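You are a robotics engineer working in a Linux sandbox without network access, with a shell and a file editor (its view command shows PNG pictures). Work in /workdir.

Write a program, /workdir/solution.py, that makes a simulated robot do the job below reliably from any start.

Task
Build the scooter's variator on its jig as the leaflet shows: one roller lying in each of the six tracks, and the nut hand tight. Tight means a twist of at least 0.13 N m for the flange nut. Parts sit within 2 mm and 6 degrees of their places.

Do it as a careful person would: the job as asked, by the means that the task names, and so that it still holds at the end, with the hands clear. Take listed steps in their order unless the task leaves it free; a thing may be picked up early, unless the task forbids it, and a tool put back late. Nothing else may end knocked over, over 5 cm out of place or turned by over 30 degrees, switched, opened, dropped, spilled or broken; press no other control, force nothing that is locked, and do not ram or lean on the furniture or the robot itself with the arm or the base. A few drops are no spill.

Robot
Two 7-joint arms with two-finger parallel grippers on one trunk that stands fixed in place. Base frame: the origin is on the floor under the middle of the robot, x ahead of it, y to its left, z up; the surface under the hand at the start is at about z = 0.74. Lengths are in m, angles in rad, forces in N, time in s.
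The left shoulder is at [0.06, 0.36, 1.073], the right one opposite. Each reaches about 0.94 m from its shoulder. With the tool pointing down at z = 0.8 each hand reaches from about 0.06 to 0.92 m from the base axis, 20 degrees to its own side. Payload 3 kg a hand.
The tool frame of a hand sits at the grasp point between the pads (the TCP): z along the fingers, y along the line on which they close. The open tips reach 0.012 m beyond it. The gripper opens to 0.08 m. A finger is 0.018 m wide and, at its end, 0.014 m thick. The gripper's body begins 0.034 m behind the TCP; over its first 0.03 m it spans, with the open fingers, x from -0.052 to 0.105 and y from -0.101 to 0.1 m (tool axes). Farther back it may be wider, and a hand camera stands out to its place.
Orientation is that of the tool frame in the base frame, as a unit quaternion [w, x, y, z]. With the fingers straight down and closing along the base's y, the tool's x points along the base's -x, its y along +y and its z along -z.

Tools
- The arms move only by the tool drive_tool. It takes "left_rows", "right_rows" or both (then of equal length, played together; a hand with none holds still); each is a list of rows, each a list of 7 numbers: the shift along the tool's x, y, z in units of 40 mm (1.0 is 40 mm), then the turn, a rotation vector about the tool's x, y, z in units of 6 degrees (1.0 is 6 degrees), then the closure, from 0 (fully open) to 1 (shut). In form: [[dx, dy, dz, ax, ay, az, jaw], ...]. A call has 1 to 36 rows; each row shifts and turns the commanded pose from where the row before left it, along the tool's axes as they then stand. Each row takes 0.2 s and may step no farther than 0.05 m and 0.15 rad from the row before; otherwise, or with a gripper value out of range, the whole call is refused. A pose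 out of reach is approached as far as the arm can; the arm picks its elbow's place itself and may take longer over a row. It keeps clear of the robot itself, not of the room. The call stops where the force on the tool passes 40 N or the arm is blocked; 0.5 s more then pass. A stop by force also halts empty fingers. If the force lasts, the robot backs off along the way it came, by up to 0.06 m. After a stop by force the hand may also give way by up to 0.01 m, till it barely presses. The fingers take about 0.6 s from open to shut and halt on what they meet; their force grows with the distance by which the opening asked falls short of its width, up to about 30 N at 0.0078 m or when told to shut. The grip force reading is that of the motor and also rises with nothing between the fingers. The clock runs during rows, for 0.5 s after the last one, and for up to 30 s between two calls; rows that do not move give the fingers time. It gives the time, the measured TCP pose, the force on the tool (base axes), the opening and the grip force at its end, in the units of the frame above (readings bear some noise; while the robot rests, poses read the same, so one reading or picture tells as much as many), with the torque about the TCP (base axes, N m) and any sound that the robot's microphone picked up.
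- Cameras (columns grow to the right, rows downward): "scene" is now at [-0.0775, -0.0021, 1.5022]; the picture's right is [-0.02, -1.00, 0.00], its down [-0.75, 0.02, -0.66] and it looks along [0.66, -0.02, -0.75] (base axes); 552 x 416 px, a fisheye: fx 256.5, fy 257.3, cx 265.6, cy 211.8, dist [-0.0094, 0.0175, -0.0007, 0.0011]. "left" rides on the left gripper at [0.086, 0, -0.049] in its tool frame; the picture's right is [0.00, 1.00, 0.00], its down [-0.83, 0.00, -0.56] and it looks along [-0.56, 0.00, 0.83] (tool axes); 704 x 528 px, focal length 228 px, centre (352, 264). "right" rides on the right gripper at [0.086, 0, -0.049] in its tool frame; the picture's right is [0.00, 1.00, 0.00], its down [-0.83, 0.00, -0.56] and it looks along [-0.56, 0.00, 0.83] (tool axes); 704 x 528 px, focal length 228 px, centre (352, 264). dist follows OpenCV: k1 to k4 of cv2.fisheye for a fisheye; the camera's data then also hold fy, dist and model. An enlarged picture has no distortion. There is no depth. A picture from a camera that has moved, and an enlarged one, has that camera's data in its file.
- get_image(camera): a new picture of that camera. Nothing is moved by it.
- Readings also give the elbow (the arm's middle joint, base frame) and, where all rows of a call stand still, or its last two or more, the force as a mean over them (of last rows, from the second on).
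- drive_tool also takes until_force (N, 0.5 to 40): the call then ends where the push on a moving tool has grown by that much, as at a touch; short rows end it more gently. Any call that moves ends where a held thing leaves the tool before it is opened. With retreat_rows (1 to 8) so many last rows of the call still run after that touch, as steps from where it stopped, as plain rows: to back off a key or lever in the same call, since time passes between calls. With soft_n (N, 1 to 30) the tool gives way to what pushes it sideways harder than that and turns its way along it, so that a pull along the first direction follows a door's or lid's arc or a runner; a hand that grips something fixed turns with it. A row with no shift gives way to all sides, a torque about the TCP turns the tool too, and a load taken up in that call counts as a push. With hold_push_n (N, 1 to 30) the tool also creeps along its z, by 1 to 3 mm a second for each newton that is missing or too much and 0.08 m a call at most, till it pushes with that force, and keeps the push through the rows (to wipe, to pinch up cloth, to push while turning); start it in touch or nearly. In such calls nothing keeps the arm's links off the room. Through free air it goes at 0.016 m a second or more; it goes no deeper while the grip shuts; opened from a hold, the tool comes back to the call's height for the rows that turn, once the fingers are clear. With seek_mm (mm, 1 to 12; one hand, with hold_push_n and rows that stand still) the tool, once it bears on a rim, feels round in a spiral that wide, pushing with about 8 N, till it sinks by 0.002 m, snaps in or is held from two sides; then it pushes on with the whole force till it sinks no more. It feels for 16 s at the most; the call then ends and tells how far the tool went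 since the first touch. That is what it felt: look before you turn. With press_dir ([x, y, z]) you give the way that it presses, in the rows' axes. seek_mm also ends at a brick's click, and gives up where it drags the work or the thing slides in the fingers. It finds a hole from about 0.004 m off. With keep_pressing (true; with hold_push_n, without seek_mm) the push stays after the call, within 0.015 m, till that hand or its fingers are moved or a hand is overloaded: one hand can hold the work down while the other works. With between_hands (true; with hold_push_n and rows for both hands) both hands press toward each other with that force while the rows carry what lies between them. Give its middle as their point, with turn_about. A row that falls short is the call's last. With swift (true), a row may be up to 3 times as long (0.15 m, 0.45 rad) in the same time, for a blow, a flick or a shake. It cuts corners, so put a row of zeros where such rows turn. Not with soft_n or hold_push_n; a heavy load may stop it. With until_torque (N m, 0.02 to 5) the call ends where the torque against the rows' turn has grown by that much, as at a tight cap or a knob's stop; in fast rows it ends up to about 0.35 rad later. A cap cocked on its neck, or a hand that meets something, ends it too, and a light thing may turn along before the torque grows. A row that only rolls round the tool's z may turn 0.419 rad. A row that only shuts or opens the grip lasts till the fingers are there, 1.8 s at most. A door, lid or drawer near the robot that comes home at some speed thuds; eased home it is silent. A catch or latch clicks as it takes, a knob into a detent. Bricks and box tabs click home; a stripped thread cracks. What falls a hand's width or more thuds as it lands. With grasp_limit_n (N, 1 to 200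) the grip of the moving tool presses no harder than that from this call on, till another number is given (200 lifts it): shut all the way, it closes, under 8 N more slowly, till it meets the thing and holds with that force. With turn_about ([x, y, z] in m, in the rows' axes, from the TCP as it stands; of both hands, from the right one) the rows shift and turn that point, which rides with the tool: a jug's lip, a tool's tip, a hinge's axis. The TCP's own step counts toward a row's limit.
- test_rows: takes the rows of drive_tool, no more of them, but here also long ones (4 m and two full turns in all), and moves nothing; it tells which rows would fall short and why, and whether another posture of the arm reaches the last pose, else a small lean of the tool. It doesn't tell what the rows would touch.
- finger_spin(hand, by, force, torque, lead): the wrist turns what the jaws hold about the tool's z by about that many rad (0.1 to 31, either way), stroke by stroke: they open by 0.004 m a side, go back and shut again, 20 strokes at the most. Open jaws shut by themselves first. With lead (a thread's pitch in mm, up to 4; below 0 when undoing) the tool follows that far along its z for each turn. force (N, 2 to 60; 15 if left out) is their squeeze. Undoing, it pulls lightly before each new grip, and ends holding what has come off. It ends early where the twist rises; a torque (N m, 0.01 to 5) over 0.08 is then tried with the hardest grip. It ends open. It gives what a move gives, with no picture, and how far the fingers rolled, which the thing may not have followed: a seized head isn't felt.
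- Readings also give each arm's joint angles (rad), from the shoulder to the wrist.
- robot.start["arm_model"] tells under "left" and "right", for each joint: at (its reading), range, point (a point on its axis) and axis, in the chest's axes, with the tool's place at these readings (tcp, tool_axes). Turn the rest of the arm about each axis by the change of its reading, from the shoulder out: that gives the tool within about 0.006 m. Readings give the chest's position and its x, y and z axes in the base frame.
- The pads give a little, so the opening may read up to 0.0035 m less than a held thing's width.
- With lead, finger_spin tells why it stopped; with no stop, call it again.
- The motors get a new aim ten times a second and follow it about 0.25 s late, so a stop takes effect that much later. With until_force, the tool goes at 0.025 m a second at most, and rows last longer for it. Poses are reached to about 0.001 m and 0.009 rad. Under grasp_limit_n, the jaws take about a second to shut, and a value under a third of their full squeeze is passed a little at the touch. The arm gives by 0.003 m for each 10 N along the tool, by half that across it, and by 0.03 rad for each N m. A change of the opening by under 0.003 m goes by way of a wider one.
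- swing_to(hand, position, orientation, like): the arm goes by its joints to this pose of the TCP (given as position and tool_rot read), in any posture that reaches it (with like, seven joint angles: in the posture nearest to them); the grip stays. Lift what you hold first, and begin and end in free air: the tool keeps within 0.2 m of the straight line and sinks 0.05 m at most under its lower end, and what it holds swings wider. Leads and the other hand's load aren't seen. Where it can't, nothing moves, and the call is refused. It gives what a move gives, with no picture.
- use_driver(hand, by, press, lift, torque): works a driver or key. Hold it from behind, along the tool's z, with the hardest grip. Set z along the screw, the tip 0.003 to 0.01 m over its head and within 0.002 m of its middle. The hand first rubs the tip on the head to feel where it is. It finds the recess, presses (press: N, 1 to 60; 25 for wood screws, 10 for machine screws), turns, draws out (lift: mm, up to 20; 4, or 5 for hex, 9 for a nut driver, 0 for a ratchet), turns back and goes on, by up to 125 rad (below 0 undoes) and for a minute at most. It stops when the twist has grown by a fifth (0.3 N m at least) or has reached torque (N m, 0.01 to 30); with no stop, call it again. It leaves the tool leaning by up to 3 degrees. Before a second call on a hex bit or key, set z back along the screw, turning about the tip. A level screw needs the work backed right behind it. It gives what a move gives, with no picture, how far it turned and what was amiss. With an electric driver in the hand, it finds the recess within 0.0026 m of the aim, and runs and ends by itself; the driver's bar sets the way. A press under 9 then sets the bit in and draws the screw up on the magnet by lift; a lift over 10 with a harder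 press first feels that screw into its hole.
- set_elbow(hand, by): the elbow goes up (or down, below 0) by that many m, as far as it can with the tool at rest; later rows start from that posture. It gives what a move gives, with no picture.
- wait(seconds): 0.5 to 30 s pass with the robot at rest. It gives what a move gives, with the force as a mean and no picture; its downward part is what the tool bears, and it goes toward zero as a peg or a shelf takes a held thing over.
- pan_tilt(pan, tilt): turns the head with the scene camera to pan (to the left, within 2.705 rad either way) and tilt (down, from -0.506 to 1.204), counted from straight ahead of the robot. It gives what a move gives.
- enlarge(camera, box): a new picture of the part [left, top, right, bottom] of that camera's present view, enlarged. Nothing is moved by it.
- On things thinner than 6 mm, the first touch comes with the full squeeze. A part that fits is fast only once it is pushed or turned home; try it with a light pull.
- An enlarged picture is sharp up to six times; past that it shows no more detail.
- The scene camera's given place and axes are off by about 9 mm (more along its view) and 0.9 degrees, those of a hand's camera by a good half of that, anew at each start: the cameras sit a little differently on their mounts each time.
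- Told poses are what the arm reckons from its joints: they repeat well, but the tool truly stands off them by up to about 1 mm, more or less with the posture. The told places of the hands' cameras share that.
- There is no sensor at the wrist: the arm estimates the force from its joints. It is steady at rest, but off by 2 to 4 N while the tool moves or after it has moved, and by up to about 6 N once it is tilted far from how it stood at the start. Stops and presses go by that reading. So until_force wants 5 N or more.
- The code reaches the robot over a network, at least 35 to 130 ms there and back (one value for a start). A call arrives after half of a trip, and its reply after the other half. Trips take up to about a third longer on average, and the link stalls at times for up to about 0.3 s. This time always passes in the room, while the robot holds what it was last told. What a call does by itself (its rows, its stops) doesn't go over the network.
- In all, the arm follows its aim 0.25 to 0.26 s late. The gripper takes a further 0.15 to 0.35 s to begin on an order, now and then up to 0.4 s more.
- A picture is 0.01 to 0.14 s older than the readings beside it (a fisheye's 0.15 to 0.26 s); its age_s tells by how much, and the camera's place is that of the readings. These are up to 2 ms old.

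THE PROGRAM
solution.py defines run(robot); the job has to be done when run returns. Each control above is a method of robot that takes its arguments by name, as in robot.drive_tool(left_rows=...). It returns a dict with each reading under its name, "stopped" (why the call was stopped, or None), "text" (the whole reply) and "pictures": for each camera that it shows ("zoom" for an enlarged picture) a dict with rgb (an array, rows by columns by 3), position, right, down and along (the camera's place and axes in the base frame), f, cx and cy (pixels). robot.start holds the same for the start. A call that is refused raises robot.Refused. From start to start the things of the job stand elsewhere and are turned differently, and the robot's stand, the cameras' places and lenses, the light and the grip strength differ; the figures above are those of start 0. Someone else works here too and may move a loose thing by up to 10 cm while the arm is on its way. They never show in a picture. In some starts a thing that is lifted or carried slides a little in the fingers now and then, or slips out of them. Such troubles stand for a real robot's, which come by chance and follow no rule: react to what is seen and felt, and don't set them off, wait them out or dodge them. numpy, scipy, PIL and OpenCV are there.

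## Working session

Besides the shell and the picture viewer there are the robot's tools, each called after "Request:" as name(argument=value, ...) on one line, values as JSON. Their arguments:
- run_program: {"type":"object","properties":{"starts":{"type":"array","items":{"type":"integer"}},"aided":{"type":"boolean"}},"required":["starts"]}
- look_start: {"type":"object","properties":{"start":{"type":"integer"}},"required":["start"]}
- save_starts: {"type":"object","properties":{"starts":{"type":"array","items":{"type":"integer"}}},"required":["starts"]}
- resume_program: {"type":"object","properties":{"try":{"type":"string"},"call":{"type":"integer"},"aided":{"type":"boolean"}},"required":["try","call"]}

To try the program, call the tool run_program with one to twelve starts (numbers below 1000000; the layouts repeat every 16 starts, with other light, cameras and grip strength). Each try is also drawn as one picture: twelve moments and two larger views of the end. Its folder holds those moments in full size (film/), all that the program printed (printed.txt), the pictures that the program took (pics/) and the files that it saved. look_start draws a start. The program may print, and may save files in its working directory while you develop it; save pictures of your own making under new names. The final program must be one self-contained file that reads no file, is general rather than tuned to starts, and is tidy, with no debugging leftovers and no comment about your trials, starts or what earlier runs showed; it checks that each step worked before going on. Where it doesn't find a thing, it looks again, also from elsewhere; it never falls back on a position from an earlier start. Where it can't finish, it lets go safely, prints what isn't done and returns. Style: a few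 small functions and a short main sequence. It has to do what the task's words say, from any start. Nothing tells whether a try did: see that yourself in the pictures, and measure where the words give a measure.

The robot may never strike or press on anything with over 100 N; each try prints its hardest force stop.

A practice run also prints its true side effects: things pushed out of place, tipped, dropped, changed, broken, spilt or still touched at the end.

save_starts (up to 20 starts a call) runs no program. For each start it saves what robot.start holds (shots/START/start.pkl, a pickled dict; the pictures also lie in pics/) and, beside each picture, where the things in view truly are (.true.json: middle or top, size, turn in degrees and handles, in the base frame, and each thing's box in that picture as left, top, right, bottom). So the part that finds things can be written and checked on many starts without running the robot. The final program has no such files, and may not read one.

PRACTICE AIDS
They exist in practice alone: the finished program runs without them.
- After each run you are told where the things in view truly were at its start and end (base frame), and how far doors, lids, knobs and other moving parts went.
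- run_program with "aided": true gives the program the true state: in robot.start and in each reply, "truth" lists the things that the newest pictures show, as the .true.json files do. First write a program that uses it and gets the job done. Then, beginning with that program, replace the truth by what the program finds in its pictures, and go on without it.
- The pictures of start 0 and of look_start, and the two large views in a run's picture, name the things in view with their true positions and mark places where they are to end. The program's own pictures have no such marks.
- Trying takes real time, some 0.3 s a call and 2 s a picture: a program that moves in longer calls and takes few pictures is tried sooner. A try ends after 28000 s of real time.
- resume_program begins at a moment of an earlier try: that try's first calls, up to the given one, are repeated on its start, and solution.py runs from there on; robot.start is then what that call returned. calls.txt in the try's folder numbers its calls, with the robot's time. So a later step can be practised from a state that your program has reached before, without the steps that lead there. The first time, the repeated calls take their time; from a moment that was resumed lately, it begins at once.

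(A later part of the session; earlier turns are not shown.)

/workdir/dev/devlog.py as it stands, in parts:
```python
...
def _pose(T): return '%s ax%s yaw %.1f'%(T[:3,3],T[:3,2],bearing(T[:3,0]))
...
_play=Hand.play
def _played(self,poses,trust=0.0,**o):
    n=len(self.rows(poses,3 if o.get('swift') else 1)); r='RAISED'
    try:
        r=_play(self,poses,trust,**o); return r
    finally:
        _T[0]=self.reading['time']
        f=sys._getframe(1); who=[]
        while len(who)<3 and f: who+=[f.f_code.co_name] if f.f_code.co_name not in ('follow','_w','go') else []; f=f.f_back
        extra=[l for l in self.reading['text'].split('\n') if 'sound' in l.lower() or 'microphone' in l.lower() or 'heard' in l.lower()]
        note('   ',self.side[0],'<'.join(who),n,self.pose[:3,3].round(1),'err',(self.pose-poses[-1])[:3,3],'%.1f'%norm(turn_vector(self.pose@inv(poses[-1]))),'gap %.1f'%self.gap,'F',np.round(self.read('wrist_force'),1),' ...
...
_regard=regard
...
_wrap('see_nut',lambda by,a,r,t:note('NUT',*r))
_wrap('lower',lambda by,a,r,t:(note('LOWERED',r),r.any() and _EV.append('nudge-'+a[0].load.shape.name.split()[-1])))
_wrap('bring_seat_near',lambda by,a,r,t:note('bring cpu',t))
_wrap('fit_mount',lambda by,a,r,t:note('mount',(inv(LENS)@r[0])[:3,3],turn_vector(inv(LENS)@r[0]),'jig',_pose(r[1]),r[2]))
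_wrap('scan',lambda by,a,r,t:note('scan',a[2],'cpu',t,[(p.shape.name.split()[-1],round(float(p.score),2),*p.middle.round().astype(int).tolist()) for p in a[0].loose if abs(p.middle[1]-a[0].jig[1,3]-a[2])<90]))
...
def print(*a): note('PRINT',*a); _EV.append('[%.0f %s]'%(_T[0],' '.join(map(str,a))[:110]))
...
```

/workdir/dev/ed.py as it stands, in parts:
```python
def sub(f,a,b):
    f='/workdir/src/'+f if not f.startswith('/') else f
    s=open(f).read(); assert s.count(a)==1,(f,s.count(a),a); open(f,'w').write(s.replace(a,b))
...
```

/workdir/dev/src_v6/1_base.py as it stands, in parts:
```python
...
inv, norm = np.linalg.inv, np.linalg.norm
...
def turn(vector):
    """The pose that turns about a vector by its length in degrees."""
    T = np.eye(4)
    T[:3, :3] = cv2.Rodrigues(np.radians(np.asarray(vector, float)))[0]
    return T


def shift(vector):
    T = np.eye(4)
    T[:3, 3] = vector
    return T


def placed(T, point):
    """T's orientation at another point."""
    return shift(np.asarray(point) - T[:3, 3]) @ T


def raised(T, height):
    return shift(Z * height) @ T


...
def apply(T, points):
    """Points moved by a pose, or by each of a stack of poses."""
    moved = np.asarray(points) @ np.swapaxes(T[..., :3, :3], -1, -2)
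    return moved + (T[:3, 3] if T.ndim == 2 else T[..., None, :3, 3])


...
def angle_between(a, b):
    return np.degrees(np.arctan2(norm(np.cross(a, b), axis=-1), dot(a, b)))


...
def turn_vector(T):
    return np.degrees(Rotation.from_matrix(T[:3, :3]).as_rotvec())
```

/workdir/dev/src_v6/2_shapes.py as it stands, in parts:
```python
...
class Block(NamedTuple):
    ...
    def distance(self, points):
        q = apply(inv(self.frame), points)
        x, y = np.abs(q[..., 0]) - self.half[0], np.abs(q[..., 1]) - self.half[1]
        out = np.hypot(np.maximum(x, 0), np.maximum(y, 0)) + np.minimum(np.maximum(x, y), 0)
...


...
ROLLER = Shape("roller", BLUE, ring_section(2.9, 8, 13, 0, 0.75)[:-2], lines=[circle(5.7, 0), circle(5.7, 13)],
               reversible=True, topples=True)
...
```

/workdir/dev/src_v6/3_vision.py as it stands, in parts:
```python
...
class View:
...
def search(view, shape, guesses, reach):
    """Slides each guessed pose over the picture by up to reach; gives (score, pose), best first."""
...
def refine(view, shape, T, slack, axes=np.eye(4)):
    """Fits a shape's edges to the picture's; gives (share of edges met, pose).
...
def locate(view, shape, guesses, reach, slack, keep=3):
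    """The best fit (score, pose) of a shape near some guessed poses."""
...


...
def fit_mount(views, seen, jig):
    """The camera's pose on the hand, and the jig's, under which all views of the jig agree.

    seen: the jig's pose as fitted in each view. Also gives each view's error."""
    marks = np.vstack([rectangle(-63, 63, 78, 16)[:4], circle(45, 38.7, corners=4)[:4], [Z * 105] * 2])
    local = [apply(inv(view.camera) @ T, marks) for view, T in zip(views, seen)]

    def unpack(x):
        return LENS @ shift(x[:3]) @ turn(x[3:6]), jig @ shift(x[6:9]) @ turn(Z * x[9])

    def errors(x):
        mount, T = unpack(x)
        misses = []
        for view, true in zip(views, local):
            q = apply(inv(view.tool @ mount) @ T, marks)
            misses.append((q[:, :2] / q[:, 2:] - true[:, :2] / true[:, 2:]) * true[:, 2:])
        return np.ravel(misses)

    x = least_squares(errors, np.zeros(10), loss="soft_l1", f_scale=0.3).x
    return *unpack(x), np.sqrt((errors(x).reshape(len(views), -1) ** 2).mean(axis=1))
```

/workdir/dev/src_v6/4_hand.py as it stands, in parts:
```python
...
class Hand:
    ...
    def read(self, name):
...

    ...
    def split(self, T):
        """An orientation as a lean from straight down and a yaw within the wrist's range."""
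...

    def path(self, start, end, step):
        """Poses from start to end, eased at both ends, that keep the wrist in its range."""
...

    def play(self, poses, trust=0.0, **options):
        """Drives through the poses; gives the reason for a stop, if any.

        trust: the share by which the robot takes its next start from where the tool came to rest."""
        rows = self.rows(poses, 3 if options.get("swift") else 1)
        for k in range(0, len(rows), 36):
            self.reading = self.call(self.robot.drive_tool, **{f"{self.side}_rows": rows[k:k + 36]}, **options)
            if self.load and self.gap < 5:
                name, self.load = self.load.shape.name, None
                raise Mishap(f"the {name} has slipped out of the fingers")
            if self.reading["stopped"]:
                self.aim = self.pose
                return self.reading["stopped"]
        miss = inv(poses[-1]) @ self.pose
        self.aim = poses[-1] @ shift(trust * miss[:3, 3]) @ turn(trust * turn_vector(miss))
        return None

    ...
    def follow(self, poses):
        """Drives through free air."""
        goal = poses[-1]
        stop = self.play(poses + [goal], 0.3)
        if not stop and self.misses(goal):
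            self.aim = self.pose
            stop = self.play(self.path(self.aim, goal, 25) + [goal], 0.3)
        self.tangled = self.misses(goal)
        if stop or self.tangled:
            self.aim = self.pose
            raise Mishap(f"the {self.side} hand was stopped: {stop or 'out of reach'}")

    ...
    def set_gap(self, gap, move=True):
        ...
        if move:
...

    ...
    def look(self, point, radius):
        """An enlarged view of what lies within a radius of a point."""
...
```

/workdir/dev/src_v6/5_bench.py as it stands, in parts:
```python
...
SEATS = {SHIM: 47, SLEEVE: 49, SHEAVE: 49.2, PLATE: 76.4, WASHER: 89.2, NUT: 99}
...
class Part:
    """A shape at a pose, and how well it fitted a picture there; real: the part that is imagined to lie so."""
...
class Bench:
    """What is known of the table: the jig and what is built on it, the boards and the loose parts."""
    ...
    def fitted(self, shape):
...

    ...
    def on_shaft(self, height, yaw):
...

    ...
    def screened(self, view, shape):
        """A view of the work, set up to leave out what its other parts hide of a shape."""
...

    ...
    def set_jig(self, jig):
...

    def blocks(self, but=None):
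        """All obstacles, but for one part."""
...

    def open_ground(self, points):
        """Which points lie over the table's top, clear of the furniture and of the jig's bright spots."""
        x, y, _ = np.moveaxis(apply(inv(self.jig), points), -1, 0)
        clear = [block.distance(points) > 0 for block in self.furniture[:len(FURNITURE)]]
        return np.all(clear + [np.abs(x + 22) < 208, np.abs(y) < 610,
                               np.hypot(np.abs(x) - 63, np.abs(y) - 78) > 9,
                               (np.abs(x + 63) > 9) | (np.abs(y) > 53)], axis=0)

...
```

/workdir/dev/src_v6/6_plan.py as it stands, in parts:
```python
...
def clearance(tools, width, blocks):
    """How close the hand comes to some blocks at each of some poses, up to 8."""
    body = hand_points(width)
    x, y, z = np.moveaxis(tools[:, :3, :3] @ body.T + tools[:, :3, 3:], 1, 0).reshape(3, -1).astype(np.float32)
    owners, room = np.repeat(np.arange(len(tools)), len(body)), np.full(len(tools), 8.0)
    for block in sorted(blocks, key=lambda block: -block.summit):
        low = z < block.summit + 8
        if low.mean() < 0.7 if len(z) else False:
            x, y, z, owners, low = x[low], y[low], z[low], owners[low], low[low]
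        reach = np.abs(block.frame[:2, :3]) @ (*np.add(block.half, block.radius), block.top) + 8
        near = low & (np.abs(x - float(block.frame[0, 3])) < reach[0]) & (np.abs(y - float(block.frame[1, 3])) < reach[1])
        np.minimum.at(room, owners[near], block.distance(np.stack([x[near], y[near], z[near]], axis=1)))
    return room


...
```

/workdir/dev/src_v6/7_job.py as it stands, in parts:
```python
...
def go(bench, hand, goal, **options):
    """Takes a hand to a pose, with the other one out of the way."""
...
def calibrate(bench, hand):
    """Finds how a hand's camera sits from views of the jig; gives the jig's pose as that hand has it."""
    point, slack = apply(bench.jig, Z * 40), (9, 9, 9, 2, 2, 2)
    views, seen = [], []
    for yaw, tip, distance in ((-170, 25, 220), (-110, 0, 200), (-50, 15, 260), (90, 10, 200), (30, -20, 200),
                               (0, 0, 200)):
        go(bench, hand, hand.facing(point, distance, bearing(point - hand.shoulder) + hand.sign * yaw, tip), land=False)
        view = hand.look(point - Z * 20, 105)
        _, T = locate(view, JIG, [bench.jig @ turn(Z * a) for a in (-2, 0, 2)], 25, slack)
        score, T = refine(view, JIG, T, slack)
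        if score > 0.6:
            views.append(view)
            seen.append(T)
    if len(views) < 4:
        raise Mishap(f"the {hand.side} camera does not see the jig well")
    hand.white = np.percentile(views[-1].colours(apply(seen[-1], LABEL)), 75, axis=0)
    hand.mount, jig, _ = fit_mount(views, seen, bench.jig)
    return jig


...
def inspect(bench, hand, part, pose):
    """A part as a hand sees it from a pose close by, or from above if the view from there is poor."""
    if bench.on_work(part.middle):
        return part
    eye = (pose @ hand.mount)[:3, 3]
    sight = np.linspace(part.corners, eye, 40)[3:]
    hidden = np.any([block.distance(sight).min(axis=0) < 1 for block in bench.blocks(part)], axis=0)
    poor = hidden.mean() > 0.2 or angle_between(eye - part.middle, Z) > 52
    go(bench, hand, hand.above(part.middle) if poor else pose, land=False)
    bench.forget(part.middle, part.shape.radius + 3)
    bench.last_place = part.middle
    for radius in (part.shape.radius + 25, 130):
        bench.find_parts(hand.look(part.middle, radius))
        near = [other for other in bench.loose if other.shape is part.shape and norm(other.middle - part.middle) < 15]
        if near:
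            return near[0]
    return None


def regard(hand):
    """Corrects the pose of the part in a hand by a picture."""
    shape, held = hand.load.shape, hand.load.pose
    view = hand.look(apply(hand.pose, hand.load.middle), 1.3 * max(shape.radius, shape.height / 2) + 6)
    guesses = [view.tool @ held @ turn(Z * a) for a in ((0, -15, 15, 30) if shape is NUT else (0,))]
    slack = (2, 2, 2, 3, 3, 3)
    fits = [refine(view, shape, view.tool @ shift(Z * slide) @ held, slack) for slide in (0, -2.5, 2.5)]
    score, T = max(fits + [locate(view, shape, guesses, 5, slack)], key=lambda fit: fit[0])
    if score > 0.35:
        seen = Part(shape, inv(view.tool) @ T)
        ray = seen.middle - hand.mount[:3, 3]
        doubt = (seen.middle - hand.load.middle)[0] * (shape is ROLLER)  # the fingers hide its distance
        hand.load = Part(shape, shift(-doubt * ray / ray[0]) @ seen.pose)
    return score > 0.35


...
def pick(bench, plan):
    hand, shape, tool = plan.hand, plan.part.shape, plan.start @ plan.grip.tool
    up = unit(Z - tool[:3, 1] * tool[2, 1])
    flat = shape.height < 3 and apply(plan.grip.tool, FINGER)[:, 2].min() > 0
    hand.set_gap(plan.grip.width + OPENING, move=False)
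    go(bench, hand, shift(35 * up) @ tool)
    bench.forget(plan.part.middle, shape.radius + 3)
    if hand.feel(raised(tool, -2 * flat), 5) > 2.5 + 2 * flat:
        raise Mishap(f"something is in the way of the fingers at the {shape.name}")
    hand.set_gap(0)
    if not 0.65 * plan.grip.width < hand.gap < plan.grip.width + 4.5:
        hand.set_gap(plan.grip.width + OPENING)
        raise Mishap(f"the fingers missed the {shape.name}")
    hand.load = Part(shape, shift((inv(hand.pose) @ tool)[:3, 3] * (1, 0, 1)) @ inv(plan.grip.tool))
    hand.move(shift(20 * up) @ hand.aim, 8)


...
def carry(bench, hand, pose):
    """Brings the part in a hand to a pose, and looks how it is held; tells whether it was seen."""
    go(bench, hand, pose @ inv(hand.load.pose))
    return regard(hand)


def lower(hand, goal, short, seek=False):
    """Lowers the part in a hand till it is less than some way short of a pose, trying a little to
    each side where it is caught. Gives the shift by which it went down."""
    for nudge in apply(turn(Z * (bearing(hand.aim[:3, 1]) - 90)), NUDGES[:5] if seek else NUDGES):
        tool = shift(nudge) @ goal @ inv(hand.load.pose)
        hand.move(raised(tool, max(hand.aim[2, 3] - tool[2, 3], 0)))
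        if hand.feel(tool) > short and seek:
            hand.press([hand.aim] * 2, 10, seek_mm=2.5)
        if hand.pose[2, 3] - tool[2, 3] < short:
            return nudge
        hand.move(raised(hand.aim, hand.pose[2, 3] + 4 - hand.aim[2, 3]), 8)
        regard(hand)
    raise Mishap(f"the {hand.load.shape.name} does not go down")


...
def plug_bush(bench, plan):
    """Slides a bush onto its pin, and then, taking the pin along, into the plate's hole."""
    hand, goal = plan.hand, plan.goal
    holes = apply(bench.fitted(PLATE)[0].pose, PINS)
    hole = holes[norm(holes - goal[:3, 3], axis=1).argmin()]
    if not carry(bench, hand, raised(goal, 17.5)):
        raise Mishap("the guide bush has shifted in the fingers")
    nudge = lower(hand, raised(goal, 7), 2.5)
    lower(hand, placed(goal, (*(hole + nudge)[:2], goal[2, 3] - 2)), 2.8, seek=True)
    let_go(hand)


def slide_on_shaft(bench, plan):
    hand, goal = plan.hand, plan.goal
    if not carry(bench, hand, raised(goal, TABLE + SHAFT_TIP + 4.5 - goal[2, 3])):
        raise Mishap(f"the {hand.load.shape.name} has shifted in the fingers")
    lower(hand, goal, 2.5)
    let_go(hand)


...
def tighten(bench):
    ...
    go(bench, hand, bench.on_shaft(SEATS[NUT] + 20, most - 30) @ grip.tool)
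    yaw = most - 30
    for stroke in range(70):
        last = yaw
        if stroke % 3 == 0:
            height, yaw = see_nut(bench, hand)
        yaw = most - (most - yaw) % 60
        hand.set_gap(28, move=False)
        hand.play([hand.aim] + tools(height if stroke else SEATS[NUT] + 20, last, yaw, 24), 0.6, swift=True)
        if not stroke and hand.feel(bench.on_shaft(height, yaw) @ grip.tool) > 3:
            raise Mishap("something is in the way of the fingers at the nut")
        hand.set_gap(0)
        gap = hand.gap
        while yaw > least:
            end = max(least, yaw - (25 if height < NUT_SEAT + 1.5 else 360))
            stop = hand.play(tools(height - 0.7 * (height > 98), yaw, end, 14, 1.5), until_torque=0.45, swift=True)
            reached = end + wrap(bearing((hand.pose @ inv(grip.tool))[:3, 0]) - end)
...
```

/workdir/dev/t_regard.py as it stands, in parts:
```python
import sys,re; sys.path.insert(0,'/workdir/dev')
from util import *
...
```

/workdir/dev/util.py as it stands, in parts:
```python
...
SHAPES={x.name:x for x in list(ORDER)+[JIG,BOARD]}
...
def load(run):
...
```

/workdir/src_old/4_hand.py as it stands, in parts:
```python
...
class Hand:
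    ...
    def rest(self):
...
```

```bash
cd /workdir && tail -42 runs/041_start131/log.txt | grep -v "look" | cut -c1-170; for s in 128 129 130 131 132 133 135 136 137 138 139; do echo $s strokes $(grep -c "set_gap<tighten" runs/041_start$s/log.txt) maxF $(grep "tighten" runs/041_start$s/log.txt | grep -o "F \[.*\] Mz" | tr -d 'F[]Mz' | awk '{f=sqrt($1*$1+$2*$2); if(f>m)m=f} END{print m}'); done
```

```text
1167.4 c557      r set_gap<tighten<persist 1 [809.3 -10.7 851.4] err [-2.52  2.75 -0.12] 0.4 gap 18.2 F [-5.5  1.1  0.9] Mz 0.22 st 0.41 q 16 -6 39 -27 14 61 m-36  
1168.7 c558      r tighten<persist<run 3 [808.2  -9.3 851.6] err [-2.18  2.26 -0.29] 0.5 gap 18.2 F [-6.7 -1.2 -0.3] Mz 0.36 st 0.28 q 5 -5 35 3 22 58 m-0  
1169.9 c559      r tighten<persist<run 3 [807.8  -7.8 851.3] err [-2.16  1.88 -0.48] 0.3 gap 18.2 F [-6.1 -2.8  0.6] Mz 0.22 st 0.39 q -7 -5 39 32 31 60 m36  
1170.9 c560      r tighten<persist<run 2 [808.2  -6.9 851.2] err [-1.83  2.01 -0.54] 0.5 gap 18.2 F [-8.2 -0.6  2.2] Mz 0.10 st 0.51 q -11 -4 43 43 33 61 m48  
1173.3 c561      r tighten<persist<run 5 [812.1 -12.8 852.6] err [0.55 0.29 0.86] 0.4 gap 28.3 F [-0.2 -0.7 -0.5] Mz 0.02 st 0.43 q 16 -6 39 -27 14 61 m-36  
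1174.6 c562      r set_gap<tighten<persist 1 [809.4 -10.3 852.2] err [-2.48  2.61 -0.05] 0.6 gap 18.2 F [-6.3 -0.9  1.5] Mz 0.17 st 0.40 q 16 -6 39 -26 14 61 m-35  
1175.8 c563      r tighten<persist<run 3 [808.6  -8.9 852.2] err [-1.78  2.66  0.57] 0.6 gap 18.2 F [-5.   1.6  2. ] Mz 0.26 st 0.27 q 4 -5 35 3 22 58 m0  
1177.0 c564      r tighten<persist<run 3 [808.4  -7.6 852. ] err [-1.56  2.08  0.47] 0.6 gap 18.2 F [-4.9 -0.7  1.6] Mz 0.10 st 0.41 q -7 -5 39 32 31 60 m36  
1178.0 c565      r tighten<persist<run 2 [808.4  -6.8 852.1] err [-1.63  2.11  0.62] 0.7 gap 18.2 F [-6.1 -1.5  1.9] Mz 0.20 st 0.52 q -11 -4 43 43 34 62 m48  
1178.0 c566  NUT 91.82 -10.00
1181.2 c567      r tighten<persist<run 5 [812.7 -12.3 851. ] err [ 1.15  0.79 -0.48] 0.4 gap 28.3 F [-0.9 -1.1  0.3] Mz 0.11 st 0.43 q 15 -5 39 -27 14 61 m-35  
1182.4 c568      r set_gap<tighten<persist 1 [809.7  -9.8 850.5] err [-2.54  2.81 -0.69] 0.3 gap 18.2 F [-5.7  1.   1.7] Mz 0.27 st 0.41 q 16 -5 39 -26 14 61 m-35  
1183.6 c569      r tighten<persist<run 3 [808.9  -8.8 850.4] err [-1.48  2.76 -0.98] 0.4 gap 18.2 F [-1.5  4.8  0. ] Mz 0.14 st 0.28 q 4 -5 35 3 22 58 m0  
1184.8 c570      r tighten<persist<run 3 [808.6  -7.4 850.5] err [-1.36  2.28 -0.77] 0.4 gap 18.2 F [1.8 3.9 1.3] Mz -0.02 st 0.41 q -8 -5 39 32 31 60 m36  
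1186.0 c571      r tighten<persist<run 2 [808.8  -6.9 850.4] err [-1.23  2.01 -0.83] 0.4 gap 18.2 F [-1.7  4.7 -0.1] Mz 0.08 st 0.52 q -11 -4 43 43 34 62 m48  
1189.6 c572      r tighten<persist<run 5 [810.6 -10.8 851. ] err [-0.95  2.29 -0.23] 0.4 gap 28.3 F [ 1.3 -1.3  0.8] Mz 0.25 st 0.41 q 15 -6 39 -26 14 61 m-35  
1190.9 c573      r set_gap<tighten<persist 1 [809.4  -9.8 850.8] err [-1.58  1.91 -0.29] 0.1 gap 18.2 F [-2.6 -1.   0.6] Mz 0.22 st 0.40 q 15 -6 39 -26 14 61 m-35  
1192.1 c574      r tighten<persist<run 3 [808.7  -8.8 850.7] err [-1.68  2.76 -0.42] 0.2 gap 18.2 F [-2.6  3.6  0.2] Mz 0.22 st 0.29 q 4 -5 35 3 22 58 m0  
1193.3 c575      r tighten<persist<run 3 [808.4  -7.1 850.8] err [-1.56  2.58 -0.22] 0.5 gap 18.2 F [-5.4  3.9  0.5] Mz 0.09 st 0.41 q -8 -5 39 32 31 60 m36  
1194.3 c576      r tighten<persist<run 2 [808.4  -6.6 850.8] err [-1.63  2.31 -0.17] 0.1 gap 18.2 F [-4.8  2.8 -0.1] Mz 0.15 st 0.52 q -11 -4 43 43 34 61 m48  
1197.4 c577      r tighten<persist<run 5 [811.8 -13.  851.1] err [0.25 0.09 0.13] 0.2 gap 28.3 F [-0.9  0.1  0.9] Mz -0.15 st 0.41 q 15 -5 39 -27 14 61 m-35  
1198.6 c578      r set_gap<tighten<persist 1 [809.1 -10.1 851. ] err [-2.6   2.93 -0.05] 0.2 gap 18.2 F [-2.7  2.2  1.8] Mz 0.33 st 0.39 q 15 -5 39 -27 14 61 m-35  
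1199.8 c579      r tighten<persist<run 3 [808.2  -8.7 850.9] err [-2.18  2.86  0.03] 0.3 gap 18.2 F [-3.1  1.9  0.7] Mz 0.14 st 0.27 q 4 -5 34 3 23 58 m0  
1201.3 c580      r tighten<persist<run 3 [808.1  -7.1 850.8] err [-1.86  2.58  0.04] 0.2 gap 18.2 F [-6.5 -1.   2. ] Mz 0.07 st 0.40 q -8 -5 39 32 31 60 m36  
1202.4 c581      r tighten<persist<run 2 [808.   -6.5 850.8] err [-2.03  2.41  0.08] 0.2 gap 18.2 F [-7.9 -1.3  3. ] Mz 0.39 st 0.51 q -11 -4 43 42 34 62 m48  
1202.4 c582  NUT 91.06 -10.00
1205.5 c583      r tighten<persist<run 5 [811.1 -12.7 850.2] err [-0.45  0.39 -0.52] 0.1 gap 28.3 F [-0.1 -0.5  0. ] Mz 0.28 st 0.41 q 15 -5 39 -27 14 61 m-36  
1206.8 c584      r set_gap<tighten<persist 1 [808.4 -10.2 850.8] err [-2.88  2.65  0.39] 0.2 gap 18.2 F [-4.   0.   0.6] Mz 0.39 st 0.39 q 15 -5 39 -27 14 61 m-36  
1208.0 c585      r tighten<persist<run 3 [807.5  -8.8 850.5] err [-2.88  2.76 -0.12] 0.3 gap 18.2 F [-7.3 -0.1  3.3] Mz 0.24 st 0.27 q 4 -5 35 3 22 58 m-0  
1209.2 c586      r tighten<persist<run 3 [807.2  -7.1 850.3] err [-2.76  2.58 -0.21] 0.4 gap 18.2 F [-6.9 -3.9  2.8] Mz 0.23 st 0.40 q -7 -4 39 31 31 60 m35  
1210.2 c587      r tighten<persist<run 2 [807.3  -6.3 850.4] err [-2.73  2.61 -0.07] 0.3 gap 18.2 F [-8.1 -2.8  1.7] Mz 0.28 st 0.50 q -11 -4 43 42 34 61 m48  
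1212.8 c588      r tighten<persist<run 5 [811.9 -12.2 850.6] err [0.35 0.89 0.13] 0.3 gap 28.3 F [ 0.7 -0.6  0.4] Mz 0.19 st 0.43 q 15 -5 39 -27 14 61 m-35  
1214.0 c589      r set_gap<tighten<persist 1 [809.2  -9.4 850.4] err [-2.56  3.15 -0.15] 0.2 gap 18.2 F [-4.5  2.5 -0.1] Mz 0.22 st 0.41 q 15 -5 39 -27 14 61 m-35  
1215.2 c590      r tighten<persist<run 3 [808.3  -8.4 850.5] err [-2.08  3.16  0.13] 0.9 gap 18.8 F [-7.3  2.1  1.4] Mz 0.75 st 0.28 q 4 -5 35 1 22 58 m-1  
1216.4 c591      r tighten<persist<run 3 [808.6  -6.7 851. ] err [-1.36  2.98  0.73] 0.4 gap 20.7 F [-5.3  1.7  1.6] Mz 0.13 st 0.41 q -7 -4 39 31 31 60 m35  
1219.5 c592      r set_gap<let_go<tighten 1 [808.9  -8.4 850.6] err [-1.06  1.28  0.33] 0.2 gap 27.7 F [-1.1 -0.2  0.2] Mz 0.20 st 0.40 q -8 -4 39 31 31 60 m35  
1221.0 c593      r let_go<tighten<persist 4 [810.  -10.3 894.9] err [ 0.04 -0.62 -0.37] 0.2 gap 27.7 F [ 0.4 -1.4  0.1] Mz 0.02 st 0.37 q -7 -4 42 30 31 56 m34  
1222.0 c594      r set_gap<let_go<clear_hands 1 [809.9 -10.3 894.8] err [-0.1  0.  -0.1] 0.0 gap 34.7 F [-0.5 -1.   0.5] Mz 0.08 st 0.37 q -7 -4 42 30 31 56 m34  
1223.4 c595      r let_go<clear_hands<run 4 [809.9 -10.3 940.6] err [-0.1  0.   0.7] 0.0 gap 34.7 F [ 0.1 -1.  -0.6] Mz -0.01 st 0.38 q -7 -4 46 30 31 52 m33  
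1228.0 c596      r retire<park<run 20 [ 518.3 -479.2 1100.6] err [-1.7   0.8   0.57] 0.4 gap 34.7 F [ 0.6  1.1 -0.4] Mz 0.07 st 0.00 q -19 -6 64 -10 6 -15 m-14  
128 strokes 14 maxF 6.36003
129 strokes 14 maxF 6.59697
130 strokes 13 maxF 6.06053
131 strokes 38 maxF 8.70517
132 strokes 37 maxF 7.18679
133 strokes 13 maxF 4.17852
135 strokes 13 maxF 6.86003
136 strokes 13 maxF 5.27731
137 strokes 38 maxF 8.18596
138 strokes 15 maxF 5.05964
139 strokes 13 maxF 3.60555
```

```bash
cd /workdir && awk '$1>1076 && $1<1168' runs/041_start131/log.txt | grep -v "look\|fit" | cut -c1-150 | awk '/err/{match($0,/err \[[^]]*\]/); e=substr($0,RSTART,RLENGTH); split(substr(e,6),a," "); print $1,$2,$4,$5,e,$(NF-8)} !/err/{print}' | tail -60; cat runs/041_start131/calls.txt | sed -n 535,545p
```

```text
1076.5 c501 tighten<persist<run 6 err [0.07 0.21 0.6 ] 0.52
1076.5 c502  NUT 95.39 -9.75
1080.0 c503 tighten<persist<run 5 err [ 0.24  0.5  -0.15] 0.08
1081.0 c504 set_gap<tighten<persist 1 err [-0.1   0.8  -0.16] Mz
1082.8 c505 tighten<persist<run 6 err [0.57 0.41 0.2 ] st
1085.6 c506 tighten<persist<run 5 err [ 0.55 -1.31 -0.6 ] st
1086.6 c507 set_gap<tighten<persist 1 err [-1.18  1.37 -0.14] Mz
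1088.4 c508 tighten<persist<run 6 err [-0.53  0.51 -0.55] 0.18
1090.7 c509 tighten<persist<run 5 err [0.55 0.49 0.65] st
1091.9 c510 set_gap<tighten<persist 1 err [-0.78  0.79  0.16] Mz
1094.0 c511 tighten<persist<run 6 err [-0.23  0.71  0.7 ] 0.01
1094.0 c512  NUT 94.75 -10.02
1097.1 c513 tighten<persist<run 5 err [ 1.65 -0.51  0.09] 0.14
1098.3 c514 set_gap<tighten<persist 1 err [-1.64  1.39  0.03] Mz
1100.2 c515 tighten<persist<run 6 err [-0.33  0.71  0.04] -0.10
1103.0 c516 tighten<persist<run 5 err [0.45 0.79 0.64] st
1104.2 c517 set_gap<tighten<persist 1 err [-0.92  0.91 -0.24] Mz
1106.1 c518 tighten<persist<run 6 err [-0.23  0.61  0.29] 0.31
1109.1 c519 tighten<persist<run 5 err [ 0.05  0.49 -0.51] -0.01
1110.3 c520 set_gap<tighten<persist 1 err [-0.98  0.99 -0.5 ] Mz
1112.2 c521 tighten<persist<run 6 err [-0.93  1.11 -0.76] 0.04
1112.2 c522  NUT 93.88 -12.96
1114.8 c523 tighten<persist<run 5 err [ 0.42 -0.57 -0.14] 0.28
1116.1 c524 set_gap<tighten<persist 1 err [-1.43  1.77  0.14] Mz
1117.9 c525 tighten<persist<run 6 err [-0.73  0.91  0.2 ] 0.21
1121.0 c526 tighten<persist<run 5 err [0.75 0.09 0.1 ] st
1122.2 c527 set_gap<tighten<persist 1 err [-1.5   1.73 -0.16] Mz
1124.1 c528 tighten<persist<run 6 err [-0.83  1.21 -0.15] 0.08
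1126.9 c529 tighten<persist<run 5 err [0.15 0.69 0.65] st
1128.2 c530 set_gap<tighten<persist 1 err [-1.34  1.57 -0.24] Mz
1129.4 c531 tighten<persist<run 3 err [-0.88  1.76 -0.15] st
1130.7 c532 tighten<persist<run 3 err [-0.56  1.28 -0.14] 0.26
1131.7 c533 tighten<persist<run 2 err [-0.53  0.91  0.01] 0.26
1131.7 c534  NUT 93.34 -11.34
1135.1 c535 tighten<persist<run 5 err [-0.07 -0.38 -0.8 ] 0.18
1136.3 c536 set_gap<tighten<persist 1 err [-1.53  1.85 -0.42] Mz
1137.5 c537 tighten<persist<run 3 err [-1.73  1.37 -0.79] st
1138.7 c538 tighten<persist<run 3 err [-1.86  1.48 -0.79] 0.23
1139.7 c539 tighten<persist<run 2 err [-1.53  1.31 -0.85] 0.01
1142.2 c540 tighten<persist<run 5 err [-0.25  1.19  0.35] 0.04
1143.4 c541 set_gap<tighten<persist 1 err [-1.4   1.17 -0.46] Mz
1144.6 c542 tighten<persist<run 3 err [-1.38  1.96 -0.25] st
1145.8 c543 tighten<persist<run 3 err [-1.16  1.58 -0.24] 0.19
1146.9 c544 tighten<persist<run 2 err [-1.33  1.51 -0.2 ] 0.23
1149.8 c545 tighten<persist<run 5 err [ 0.45  0.29 -0.5 ] 0.06
1151.0 c546 set_gap<tighten<persist 1 err [-1.92  2.01  0.  ] Mz
1152.3 c547 tighten<persist<run 3 err [-1.48  2.06 -0.29] st
1153.5 c548 tighten<persist<run 3 err [-1.26  1.88 -0.29] 0.12
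1154.8 c549 tighten<persist<run 2 err [-1.23  1.51 -0.34] 0.17
1154.8 c550  NUT 92.58 -10.00
1158.0 c551 tighten<persist<run 5 err [-0.35  0.89 -0.04] 0.19
1159.2 c552 set_gap<tighten<persist 1 err [-1.34  1.85 -0.82] Mz
1160.4 c553 tighten<persist<run 3 err [-1.38  2.26 -0.74] st
1161.7 c554 tighten<persist<run 3 err [-1.46  1.78 -0.83] 0.05
1162.7 c555 tighten<persist<run 2 err [-1.33  1.71 -0.69] 0.13
1166.0 c556 tighten<persist<run 5 err [ 0.45 -0.61 -0.79] st
1167.4 c557 set_gap<tighten<persist 1 err [-2.52  2.75 -0.12] Mz
535 1135.1 s drive_tool
536 1136.3 s drive_tool
537 1137.5 s drive_tool
538 1138.7 s drive_tool
539 1139.7 s drive_tool
540 1142.2 s drive_tool
541 1143.4 s drive_tool
542 1144.6 s drive_tool
543 1145.8 s drive_tool
544 1146.9 s drive_tool
545 1149.8 s drive_tool
```

```bash
cd /workdir && cat dev/ed.py && cat > dev/t_miss2.py <<'E'
import re,glob,sys,numpy as np,collections
P=collections.defaultdict(list)
for f in sorted(sum([glob.glob(f'/workdir/runs/{a}*/log.txt') for a in sys.argv[1:]],[])):
    last={}
    for l in open(f):
        m=re.search(r'c\d+\s+([lr]) (\S+) (\d+) \[.*?\] err \[(.*?)\] (\S+) gap',l)
        if not m: continue
        e=np.array(m[4].split(),float); who='<'.join(m[2].split('<')[:2])
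        if 'STOP' in l: last.pop(m[1],None); continue
        if m[1] in last: P[last[m[1]][0],who].append((last[m[1]][1],e))
        last[m[1]]=(who,e)
for k,v in P.items():
    if len(v)<25 or not k[0].startswith(('travel','move')): continue
    a=np.array([p[0] for p in v]);b=np.array([p[1] for p in v]);n=np.linalg.norm(a,axis=1)
    s=lambda w:'%.2f(%d)'%((a[w]*b[w])[:,:2].sum()/max((a[w][:,:2]**2).sum(),1e-9),w.sum())
    print(k,len(v),'small',s(n<.8),'mid',s((n>=.8)&(n<1.5)),'big',s((n>=1.5)&(n<4)),'rms',np.sqrt((b**2).mean(0)).round(2))
E
python3 dev/t_miss2.py 041
```

```text
def sub(f,a,b):
    f='/workdir/src/'+f if not f.startswith('/') else f
    s=open(f).read(); assert s.count(a)==1,(f,s.count(a),a); open(f,'w').write(s.replace(a,b))
def cut(f,a,b,new):
    f='/workdir/src/'+f if not f.startswith('/') else f
    s=open(f).read(); i=s.index(a); j=s.index(b,i) if b else len(s); open(f,'w').write(s[:i]+new+s[j:])
('travel<calibrate', 'travel<calibrate') 120 small 0.16(87) mid 0.08(33) big 0.00(0) rms [0.42 0.41 0.35]
('travel<scan', 'travel<scan') 84 small 0.03(56) mid 0.19(21) big 0.97(4) rms [0.46 0.43 0.56]
('travel<scan', 'retire<park') 138 small 0.36(31) mid 0.03(56) big 0.11(51) rms [0.46 0.52 0.5 ]
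('travel<inspect', 'travel<pick') 222 small 0.20(123) mid 0.49(68) big 0.64(31) rms [0.6  0.45 0.53]
('travel<pick', 'feel<pick') 222 small 0.52(140) mid 0.60(62) big 0.62(20) rms [0.51 0.46 0.56]
('move<pick', 'travel<carry') 212 small 0.04(149) mid 0.34(52) big 0.48(11) rms [0.5  0.42 0.58]
('travel<carry', 'move<lower') 108 small 0.67(59) mid 0.66(42) big 0.73(7) rms [0.49 0.4  0.48]
('move<lower', 'feel<lower') 133 small 0.36(87) mid 0.16(44) big -0.15(2) rms [0.38 0.29 1.23]
('travel<view_work', 'travel<inspect') 131 small -0.05(84) mid 0.26(43) big 0.48(4) rms [0.45 0.38 0.5 ]
('travel<carry', 'move<lay_roller') 73 small 0.27(42) mid 0.41(30) big 0.39(1) rms [0.33 0.36 0.42]
('move<lay_roller', 'feel<lay_roller') 88 small 0.53(71) mid 0.39(17) big 0.00(0) rms [0.46 0.67 1.36]
('travel<view_work', 'retire<park') 71 small 0.52(38) mid 0.35(28) big 0.01(5) rms [0.71 0.57 0.72]
('move<lay_roller', 'move<lay_roller') 31 small 0.09(23) mid 0.13(8) big 0.00(0) rms [0.33 0.3  0.39]
('travel<turn_sheave', 'feel<turn_sheave') 55 small 0.57(25) mid 0.61(16) big 0.70(14) rms [0.72 0.58 0.86]
('travel<view_work', 'travel<turn_sheave') 38 small -0.32(20) mid 0.24(14) big 0.23(4) rms [0.46 0.43 0.47]
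```

```bash
cd /workdir && cat > /tmp/e.py <<'E'
import sys; sys.path.insert(0,'/workdir/dev')
from ed import *
sub('4_hand.py','''    def play(self, poses, trust=0.0, **options):''','''    def play(self, poses, trust=(0.0, 0.0), **options):''')
sub('4_hand.py','''        trust: the share by which the robot takes its next start from where the tool came to rest."""''','''        trust: the shares of the miss at the end, in place and in turn, that the next move makes up for."""''')
sub('4_hand.py','''shift(trust * miss[:3, 3]) @ turn(trust * turn_vector(miss))''','''shift(trust[0] * miss[:3, 3]) @ turn(trust[1] * turn_vector(miss))''')
sub('4_hand.py','''        stop = self.play(poses + [goal], 0.3)''','''        stop = self.play(poses + [goal], (0.65, 0.3))''')
sub('4_hand.py','''self.path(self.aim, goal, 25) + [goal], 0.3)''','''self.path(self.aim, goal, 25) + [goal], (0.65, 0.3))''')
sub('7_job.py','''last, yaw, 24), 0.6, swift=True)''','''last, yaw, 24), (0.6, 0.6), swift=True)''')
sub('7_job.py','''        hand.set_gap(0)
        gap = hand.gap
''','''        hand.set_gap(0)
        gap = hand.gap
        bench.set_jig(shift((hand.pose - hand.aim)[:3, 3] * (0.4, 0.4, 0)) @ bench.jig)  # the jig may creep
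''')
sub('5_bench.py','''    def open_ground(self, points):''','''    def hides(self, part, eye):
        """Whether much of a part is behind something, as seen from a point."""
        sight = np.linspace(part.corners, eye, 80)[6:]
        return np.any([block.distance(sight).min(axis=0) < 1 for block in self.blocks(part)], axis=0).mean() > 0.2

    def open_ground(self, points):''')
sub('7_job.py','''    sight = np.linspace(part.corners, eye, 40)[3:]
    hidden = np.any([block.distance(sight).min(axis=0) < 1 for block in bench.blocks(part)], axis=0)
    poor = hidden.mean() > 0.2 or angle_between(eye - part.middle, Z) > 52
''','''    poor = bench.hides(part, eye) or angle_between(eye - part.middle, Z) > 52
''')
E
python3 /tmp/e.py; sed -i 's/def _played(self,poses,trust=0.0/def _played(self,poses,trust=(0.,0.)/' dev/devlog.py; cat dev/util.py | head -50; cat dev/t_regard.py
```

```text
import glob, pickle, time, sys
SRC=''.join(open(f).read() for f in sorted(glob.glob('/workdir/src/[1-8]_*.py')))
exec(compile(SRC,'src','exec'))
SHAPES={x.name:x for x in list(ORDER)+[JIG,BOARD]}
np.set_printoptions(precision=2,suppress=True,linewidth=170)
def toolpose(pic,r,h,mode='b'):
    C=np.eye(4); C[:3,:3]=Rotation.from_matrix(np.array([pic['right'],pic['down'],pic['along']]).T).as_matrix(); C[:3,3]=np.array(pic['position'])*1000
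    T=C@inv(LENS)
    return T if mode=='a' else placed(T,np.array(r[h+'_position'])*1000)
def draw(view,items,gamma=0.7):
    im=np.ascontiguousarray((255*(view.rgb/view.rgb.max())**gamma).astype('u1')[...,::-1])
    for shape,T in items:
        for u,v in view.outline(shape,T)[1]:
            cv2.circle(im,(int(u*16),int(v*16)),14,(0,0,255),-1,cv2.LINE_AA,4)
    return im
def mont(ims,cols,w=704,out='/tmp/m.png'):
    ims=[cv2.resize(i,(w,w*3//4),interpolation=cv2.INTER_AREA) for i in ims]
    while len(ims)%cols: ims.append(np.zeros_like(ims[0]))
    cv2.imwrite(out,np.vstack([np.hstack(ims[i:i+cols]) for i in range(0,len(ims),cols)]))
def load(run):
    out=[]
    for d in pickle.load(open(glob.glob(f'/workdir/runs/{run}*/views.pkl')[0],'rb')):
        d['rgb']=cv2.imdecode(d['rgb'],1); v=View(d,d['tool'],d['mount'],d['gap'],d.get('white',np.ones(3))); v.info=d; out.append(v)
    return out
def runof(s): return glob.glob(f'/workdir/runs/01[56]_start{s%16+16}')[0].split('/')[-1]
def tiles(s):
    V=load(runof(s)); J=V[0].info['jigs']
    out=[v for v in V if abs(v.info['point'][2]-740)<3 and not np.allclose(v.info['mount'],LENS) and any(abs(v.info['point'][0]-J[v.info['side']][0,3]-x)<6 for x in (-145,35,-75))]
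    for side in J:
        cal=[v for v in V if v.info['side']==side and abs(v.info['point'][2]-760)<3][-1]; mine=[v for v in out if v.info['side']==side]
        cal.camera=cal.tool@mine[0].info['mount']; cal.eye=cal.camera[:3,3]
        w=np.percentile(cal.colours(apply(J[side],LABEL)),75,axis=0)
        for v in mine: v.white=w
    return out,J
import sys,re; sys.path.insert(0,'/workdir/dev')
from util import *
for run in sorted(glob.glob('/workdir/runs/036_*'))+sorted(glob.glob('/workdir/runs/028_*')):
    name=run.split('/')[-1]; V=load(name); L=open(run+'/log.txt').read().split('\n')
    for k,l in enumerate(L):
        m=re.search(r'fit regard (\d+) (.*?) (\d\.\d\d) ',l)
        if not m: continue
        v=V[int(m[1])]; shape=SHAPES[m[2]]; s0,T0=v.info['fits'][-1][1:]
        mid=apply(inv(v.tool),v.info['point'])
        held=inv(v.tool)@T0; held=shift(mid-apply(held,shape.middle))@held
        best=[(s0,T0)]+[refine(v,shape,v.tool@shift(Z*d)@held,(2,2,2,3,3,3)) for d in (0,-2.5,2.5)]
        s,T=max(best,key=lambda f:f[0])
        d0=apply(inv(v.tool)@T0,shape.middle)-mid; d=apply(inv(v.tool)@T,shape.middle)-mid
        if norm(d-d0)>.5 or norm(d)>2 or s<.45: print(name,m[1],shape.name,'%.2f'%s0,d0,'-> %.2f'%s,d,['%.2f'%b[0] for b in best[1:]])
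```

```bash
cd /workdir && cat > /tmp/e.py <<'E'
import sys; sys.path.insert(0,'/workdir/dev')
from ed import *
sub('7_job.py','''def regard(hand):
    """Corrects the pose of the part in a hand by a picture."""
    shape, held = hand.load.shape, hand.load.pose
    view = hand.look(apply(hand.pose, hand.load.middle), 1.3 * max(shape.radius, shape.height / 2) + 6)
''','''def regard(bench, hand):
    """Corrects the pose of the part in a hand by a picture."""
    shape, held = hand.load.shape, hand.load.pose
    view = hand.look(apply(hand.pose, hand.load.middle), 1.3 * max(shape.radius, shape.height / 2) + 6)
    view = bench.screened(view, shape)
''')
sub('7_job.py','''    """Brings the part in a hand to a pose, and looks how it is held; tells whether it was seen."""
    go(bench, hand, pose @ inv(hand.load.pose))
    return regard(hand)
''','''    """Brings the part in a hand to a pose, or higher if it would be hidden there; tells whether it is seen."""
    tool = pose @ inv(hand.load.pose)
    go(bench, hand, raised(tool, 30 * bench.hides(Part(hand.load.shape, pose), (tool @ hand.mount)[:3, 3])))
    return regard(bench, hand)
''')
sub('7_job.py','def lower(hand, goal, short, seek=False):','def lower(bench, hand, goal, short, seek=False):')
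sub('7_job.py','''        regard(hand)
    raise''','''        regard(bench, hand)
    raise''')
sub('7_job.py','nudge = lower(hand, raised','nudge = lower(bench, hand, raised')
sub('7_job.py','    lower(hand, placed(goal','    lower(bench, hand, placed(goal')
sub('7_job.py','    lower(hand, goal, 2.5)','    lower(bench, hand, goal, 2.5)')
sub('/workdir/dev/devlog.py','''def regard(hand):
    b=hand.load; r=_regard(hand)''','''def regard(bench,hand):
    b=hand.load; r=_regard(bench,hand)''')
sub('/workdir/dev/devlog.py',"'nudge-'+a[0].load","'nudge-'+a[1].load")
E
python3 /tmp/e.py
cat > dev/t_hide.py <<'E'
import sys,re; sys.path.insert(0,'/workdir/dev')
from util import *
for run in sorted(glob.glob('/workdir/runs/041_*')):
    name=run.split('/')[-1]; V=load(name); L=open(run+'/log.txt').read().split('\n')
    B=Bench([]); done=set(); first=False
    for k,l in enumerate(L):
        m=re.search(r'mount .* jig \[(.*?)\] ax.* yaw (\S+)',l)
        if m and B.jig is None: p=np.array(m[1].split(),float); B.set_jig(shift((p[0],p[1],740))@turn(Z*float(m[2])))
        m=re.search(r'CHECK (.*?) True',l)
        if m and SHAPES[m[1]] in SEATS and not B.fitted(SHAPES[m[1]]):
            s=SHAPES[m[1]]; B.built.append(Part(s,B.on_shaft(SEATS[s],0))); B.built[-1].blocks=B.built[-1].blocks[:3]
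        if ' PICK ' in l: first=True
        m=re.search(r'fit regard (\d+) (.*?) (\d\.\d\d) ',l)
        if not m or m[1] in done: continue
        done.add(m[1])
        v=V[int(m[1])]; shape=SHAPES[m[2]]; s0,T0=max((f[1:] for f in v.info['fits']),key=lambda f:f[0])
        mid=apply(inv(v.tool),v.info['point'])
        held=inv(v.tool)@T0; held=shift(mid-apply(held,shape.middle))@held
        hid=B.hides(Part(shape,v.tool@held),v.eye)
        B.screened(v,shape); t=time.time()
        best=[refine(v,shape,v.tool@shift(Z*d)@held,(2,2,2,3,3,3)) for d in (0,-2.5,2.5)]+[locate(v,shape,[v.tool@held],5,(2,2,2,3,3,3))]
        s,T=max(best,key=lambda f:f[0])
        d0=apply(inv(v.tool)@T0,shape.middle)-mid; d=apply(inv(v.tool)@T,shape.middle)-mid
        if hid or abs(s-s0)>.08 or (norm(d-d0)>.5 and shape is not ROLLER) or s<.42: print(name,m[1],'first' if first else '     ',shape.name,'HID' if hid else '','%.2f'%s0,d0,'-> %.2f'%s,d,'%.2fs'%(time.time()-t))
        first=False
E
export OMP_NUM_THREADS=1; python3 dev/t_hide.py
```

```text
041_start128 34       dark shim HID 0.64 [ 0.12  0.01 -0.09] -> 0.79 [ 0.27  0.   -0.18] 0.05s
041_start129 34       dark shim HID 0.32 [ 1.56 -0.   -2.44] -> 0.73 [ 0.41  0.01 -1.99] 0.06s
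041_start131 34       dark shim HID 0.56 [ 0.15 -0.04 -0.11] -> 0.68 [ 0.12 -0.04 -0.09] 0.05s
041_start132 88 first guide bush HID 0.33 [-1.44  0.28 -1.92] -> 0.00 [ 0.  0. -0.] 0.01s
041_start132 94 first guide bush HID 0.30 [-1.87  1.14 -2.73] -> 0.00 [-0. -0.  0.] 0.01s
041_start132 100 first guide bush HID 0.31 [-1.53 -0.78 -4.31] -> 0.00 [0. 0. 0.] 0.01s
041_start133 68 first roller  0.43 [-1.13  0.34 -0.65] -> 0.68 [-1.23  0.51 -0.59] 0.05s
041_start133 94 first flange nut  0.64 [-0.14 -0.21  0.75] -> 0.76 [-0.12  0.14  0.75] 0.05s
041_start134 69 first roller  0.47 [ 0.14 -0.05  2.49] -> 0.59 [0.89 0.12 2.08] 0.04s
041_start134 75 first roller  0.50 [1.43 0.04 1.67] -> 0.61 [0.94 0.08 1.95] 0.05s
041_start136 34       dark shim HID 0.33 [ 1.57 -0.2  -0.31] -> 0.42 [-0.55 -0.    0.96] 0.04s
041_start136 68 first roller  0.50 [ 1.36 -0.01 -0.56] -> 0.61 [ 0.63 -0.01 -0.17] 0.04s
041_start138 59 first roller  0.43 [-1.28  0.18  0.98] -> 0.52 [-0.86  0.11  0.76] 0.06s
041_start139 55 first roller  0.53 [-1.69  0.1   1.1 ] -> 0.45 [-1.32 -0.01  0.87] 0.06s
```

```bash
cd /workdir && cat src/[1-8]_*.py > /tmp/final.py && (python3 -m pyflakes /tmp/final.py 2>&1 | head); awk 'length>120{print FILENAME": "FNR": "length}' src/*.py; python3 - <<'E'
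import ast,re,collections
s=open('/tmp/final.py').read(); t=ast.parse(s)
words=collections.Counter(re.findall(r'[A-Za-z_]\w*',s))
names=set()
for n in ast.walk(t):
    if isinstance(n,(ast.FunctionDef,ast.ClassDef)): names.add(n.name)
    if isinstance(n,ast.Name) and isinstance(n.ctx,ast.Store): names.add(n.id)
    if isinstance(n,ast.Attribute) and isinstance(n.ctx,ast.Store): names.add(n.attr)
    if isinstance(n,ast.arg): names.add(n.arg)
print([n for n in names if words[n]<2])
print(sorted(((n.end_lineno-n.lineno+1,n.name) for n in ast.walk(t) if isinstance(n,ast.FunctionDef)),reverse=True)[:10])
E
```

```text
python3.13: No module named pyflakes
src/6_plan.py: 31: 122
['run']
[(34, 'tighten'), (29, 'refine'), (26, '__init__'), (25, 'turn_sheave'), (23, 'plan_shove'), (20, 'fit_mount'), (20, 'fetch'), (19, 'search'), (19, 'patches'), (18, 'shove')]
```

```bash
cd /workdir && cat > /tmp/e.py <<'E'
import sys; sys.path.insert(0,'/workdir/dev')
from ed import *
sub('6_plan.py','''        near = low & (np.abs(x - float(block.frame[0, 3])) < reach[0]) & (np.abs(y - float(block.frame[1, 3])) < reach[1])
''','''        u, v = block.frame[:2, 3].tolist()
        near = low & (np.abs(x - u) < reach[0]) & (np.abs(y - v) < reach[1])
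''')
sub('6_plan.py','''        if low.mean() < 0.7 if len(z) else False:
''','''        if low.sum() < 0.7 * len(low):
''')
sub('3_vision.py','''    seen: the jig's pose as fitted in each view. Also gives each view's error."""''','''    seen: the jig's pose as fitted in each view."""''')
sub('3_vision.py','''    x = least_squares(errors, np.zeros(10), loss="soft_l1", f_scale=0.3).x
    return *unpack(x), np.sqrt((errors(x).reshape(len(views), -1) ** 2).mean(axis=1))
''','''    return unpack(least_squares(errors, np.zeros(10), loss="soft_l1", f_scale=0.3).x)
''')
sub('7_job.py','hand.mount, jig, _ = fit_mount','hand.mount, jig = fit_mount')
sub('/workdir/dev/devlog.py',"'jig',_pose(r[1]),r[2]))","'jig',_pose(r[1])))")
E
python3 /tmp/e.py; export OMP_NUM_THREADS=1; timeout 400 python3 dev/t_plan.py 12 2>&1 | tail -22; bash dev/mk.sh; rm -rf dev/src_v7; cp -r src dev/src_v7
```

```text
import 0.7280945777893066 {'dark shim': 66, 'bright washer': 76, 'steel sleeve': 170, 'sliding sheave': 44, 'ramp plate': 328, 'guide bush': 637, 'flange nut': 400, 'pin': 55, 'roller': 180}
== 12 | slee l5 0/-0>0/-0 STAGE(t0) r1 10/10>10/10 | shea l10 0/-0>0/-0 STAGE(t0) r4 0/-0>0/-0 | roll r4 1/-0>15/15 up4.7 g-12.2,13.6 | roll r6 1/-0>18/18 up4.3 g-12.2,13.6 | roll r6 0/-0>15/-15 up4.7 g12.2,13.6 | rollT30 r5 3/-0>15/15 up4.7 g-12.2,13.6 | rollT60 r5 15/15>15/15 up4.7 g-12.2,13.6 | rollT60 r5 1/-0>15/15 up4.7 g-12.2,13.6 | plat r9 20/-20>20/-20 | strokes right 490..300 tip -0
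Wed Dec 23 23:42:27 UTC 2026
```

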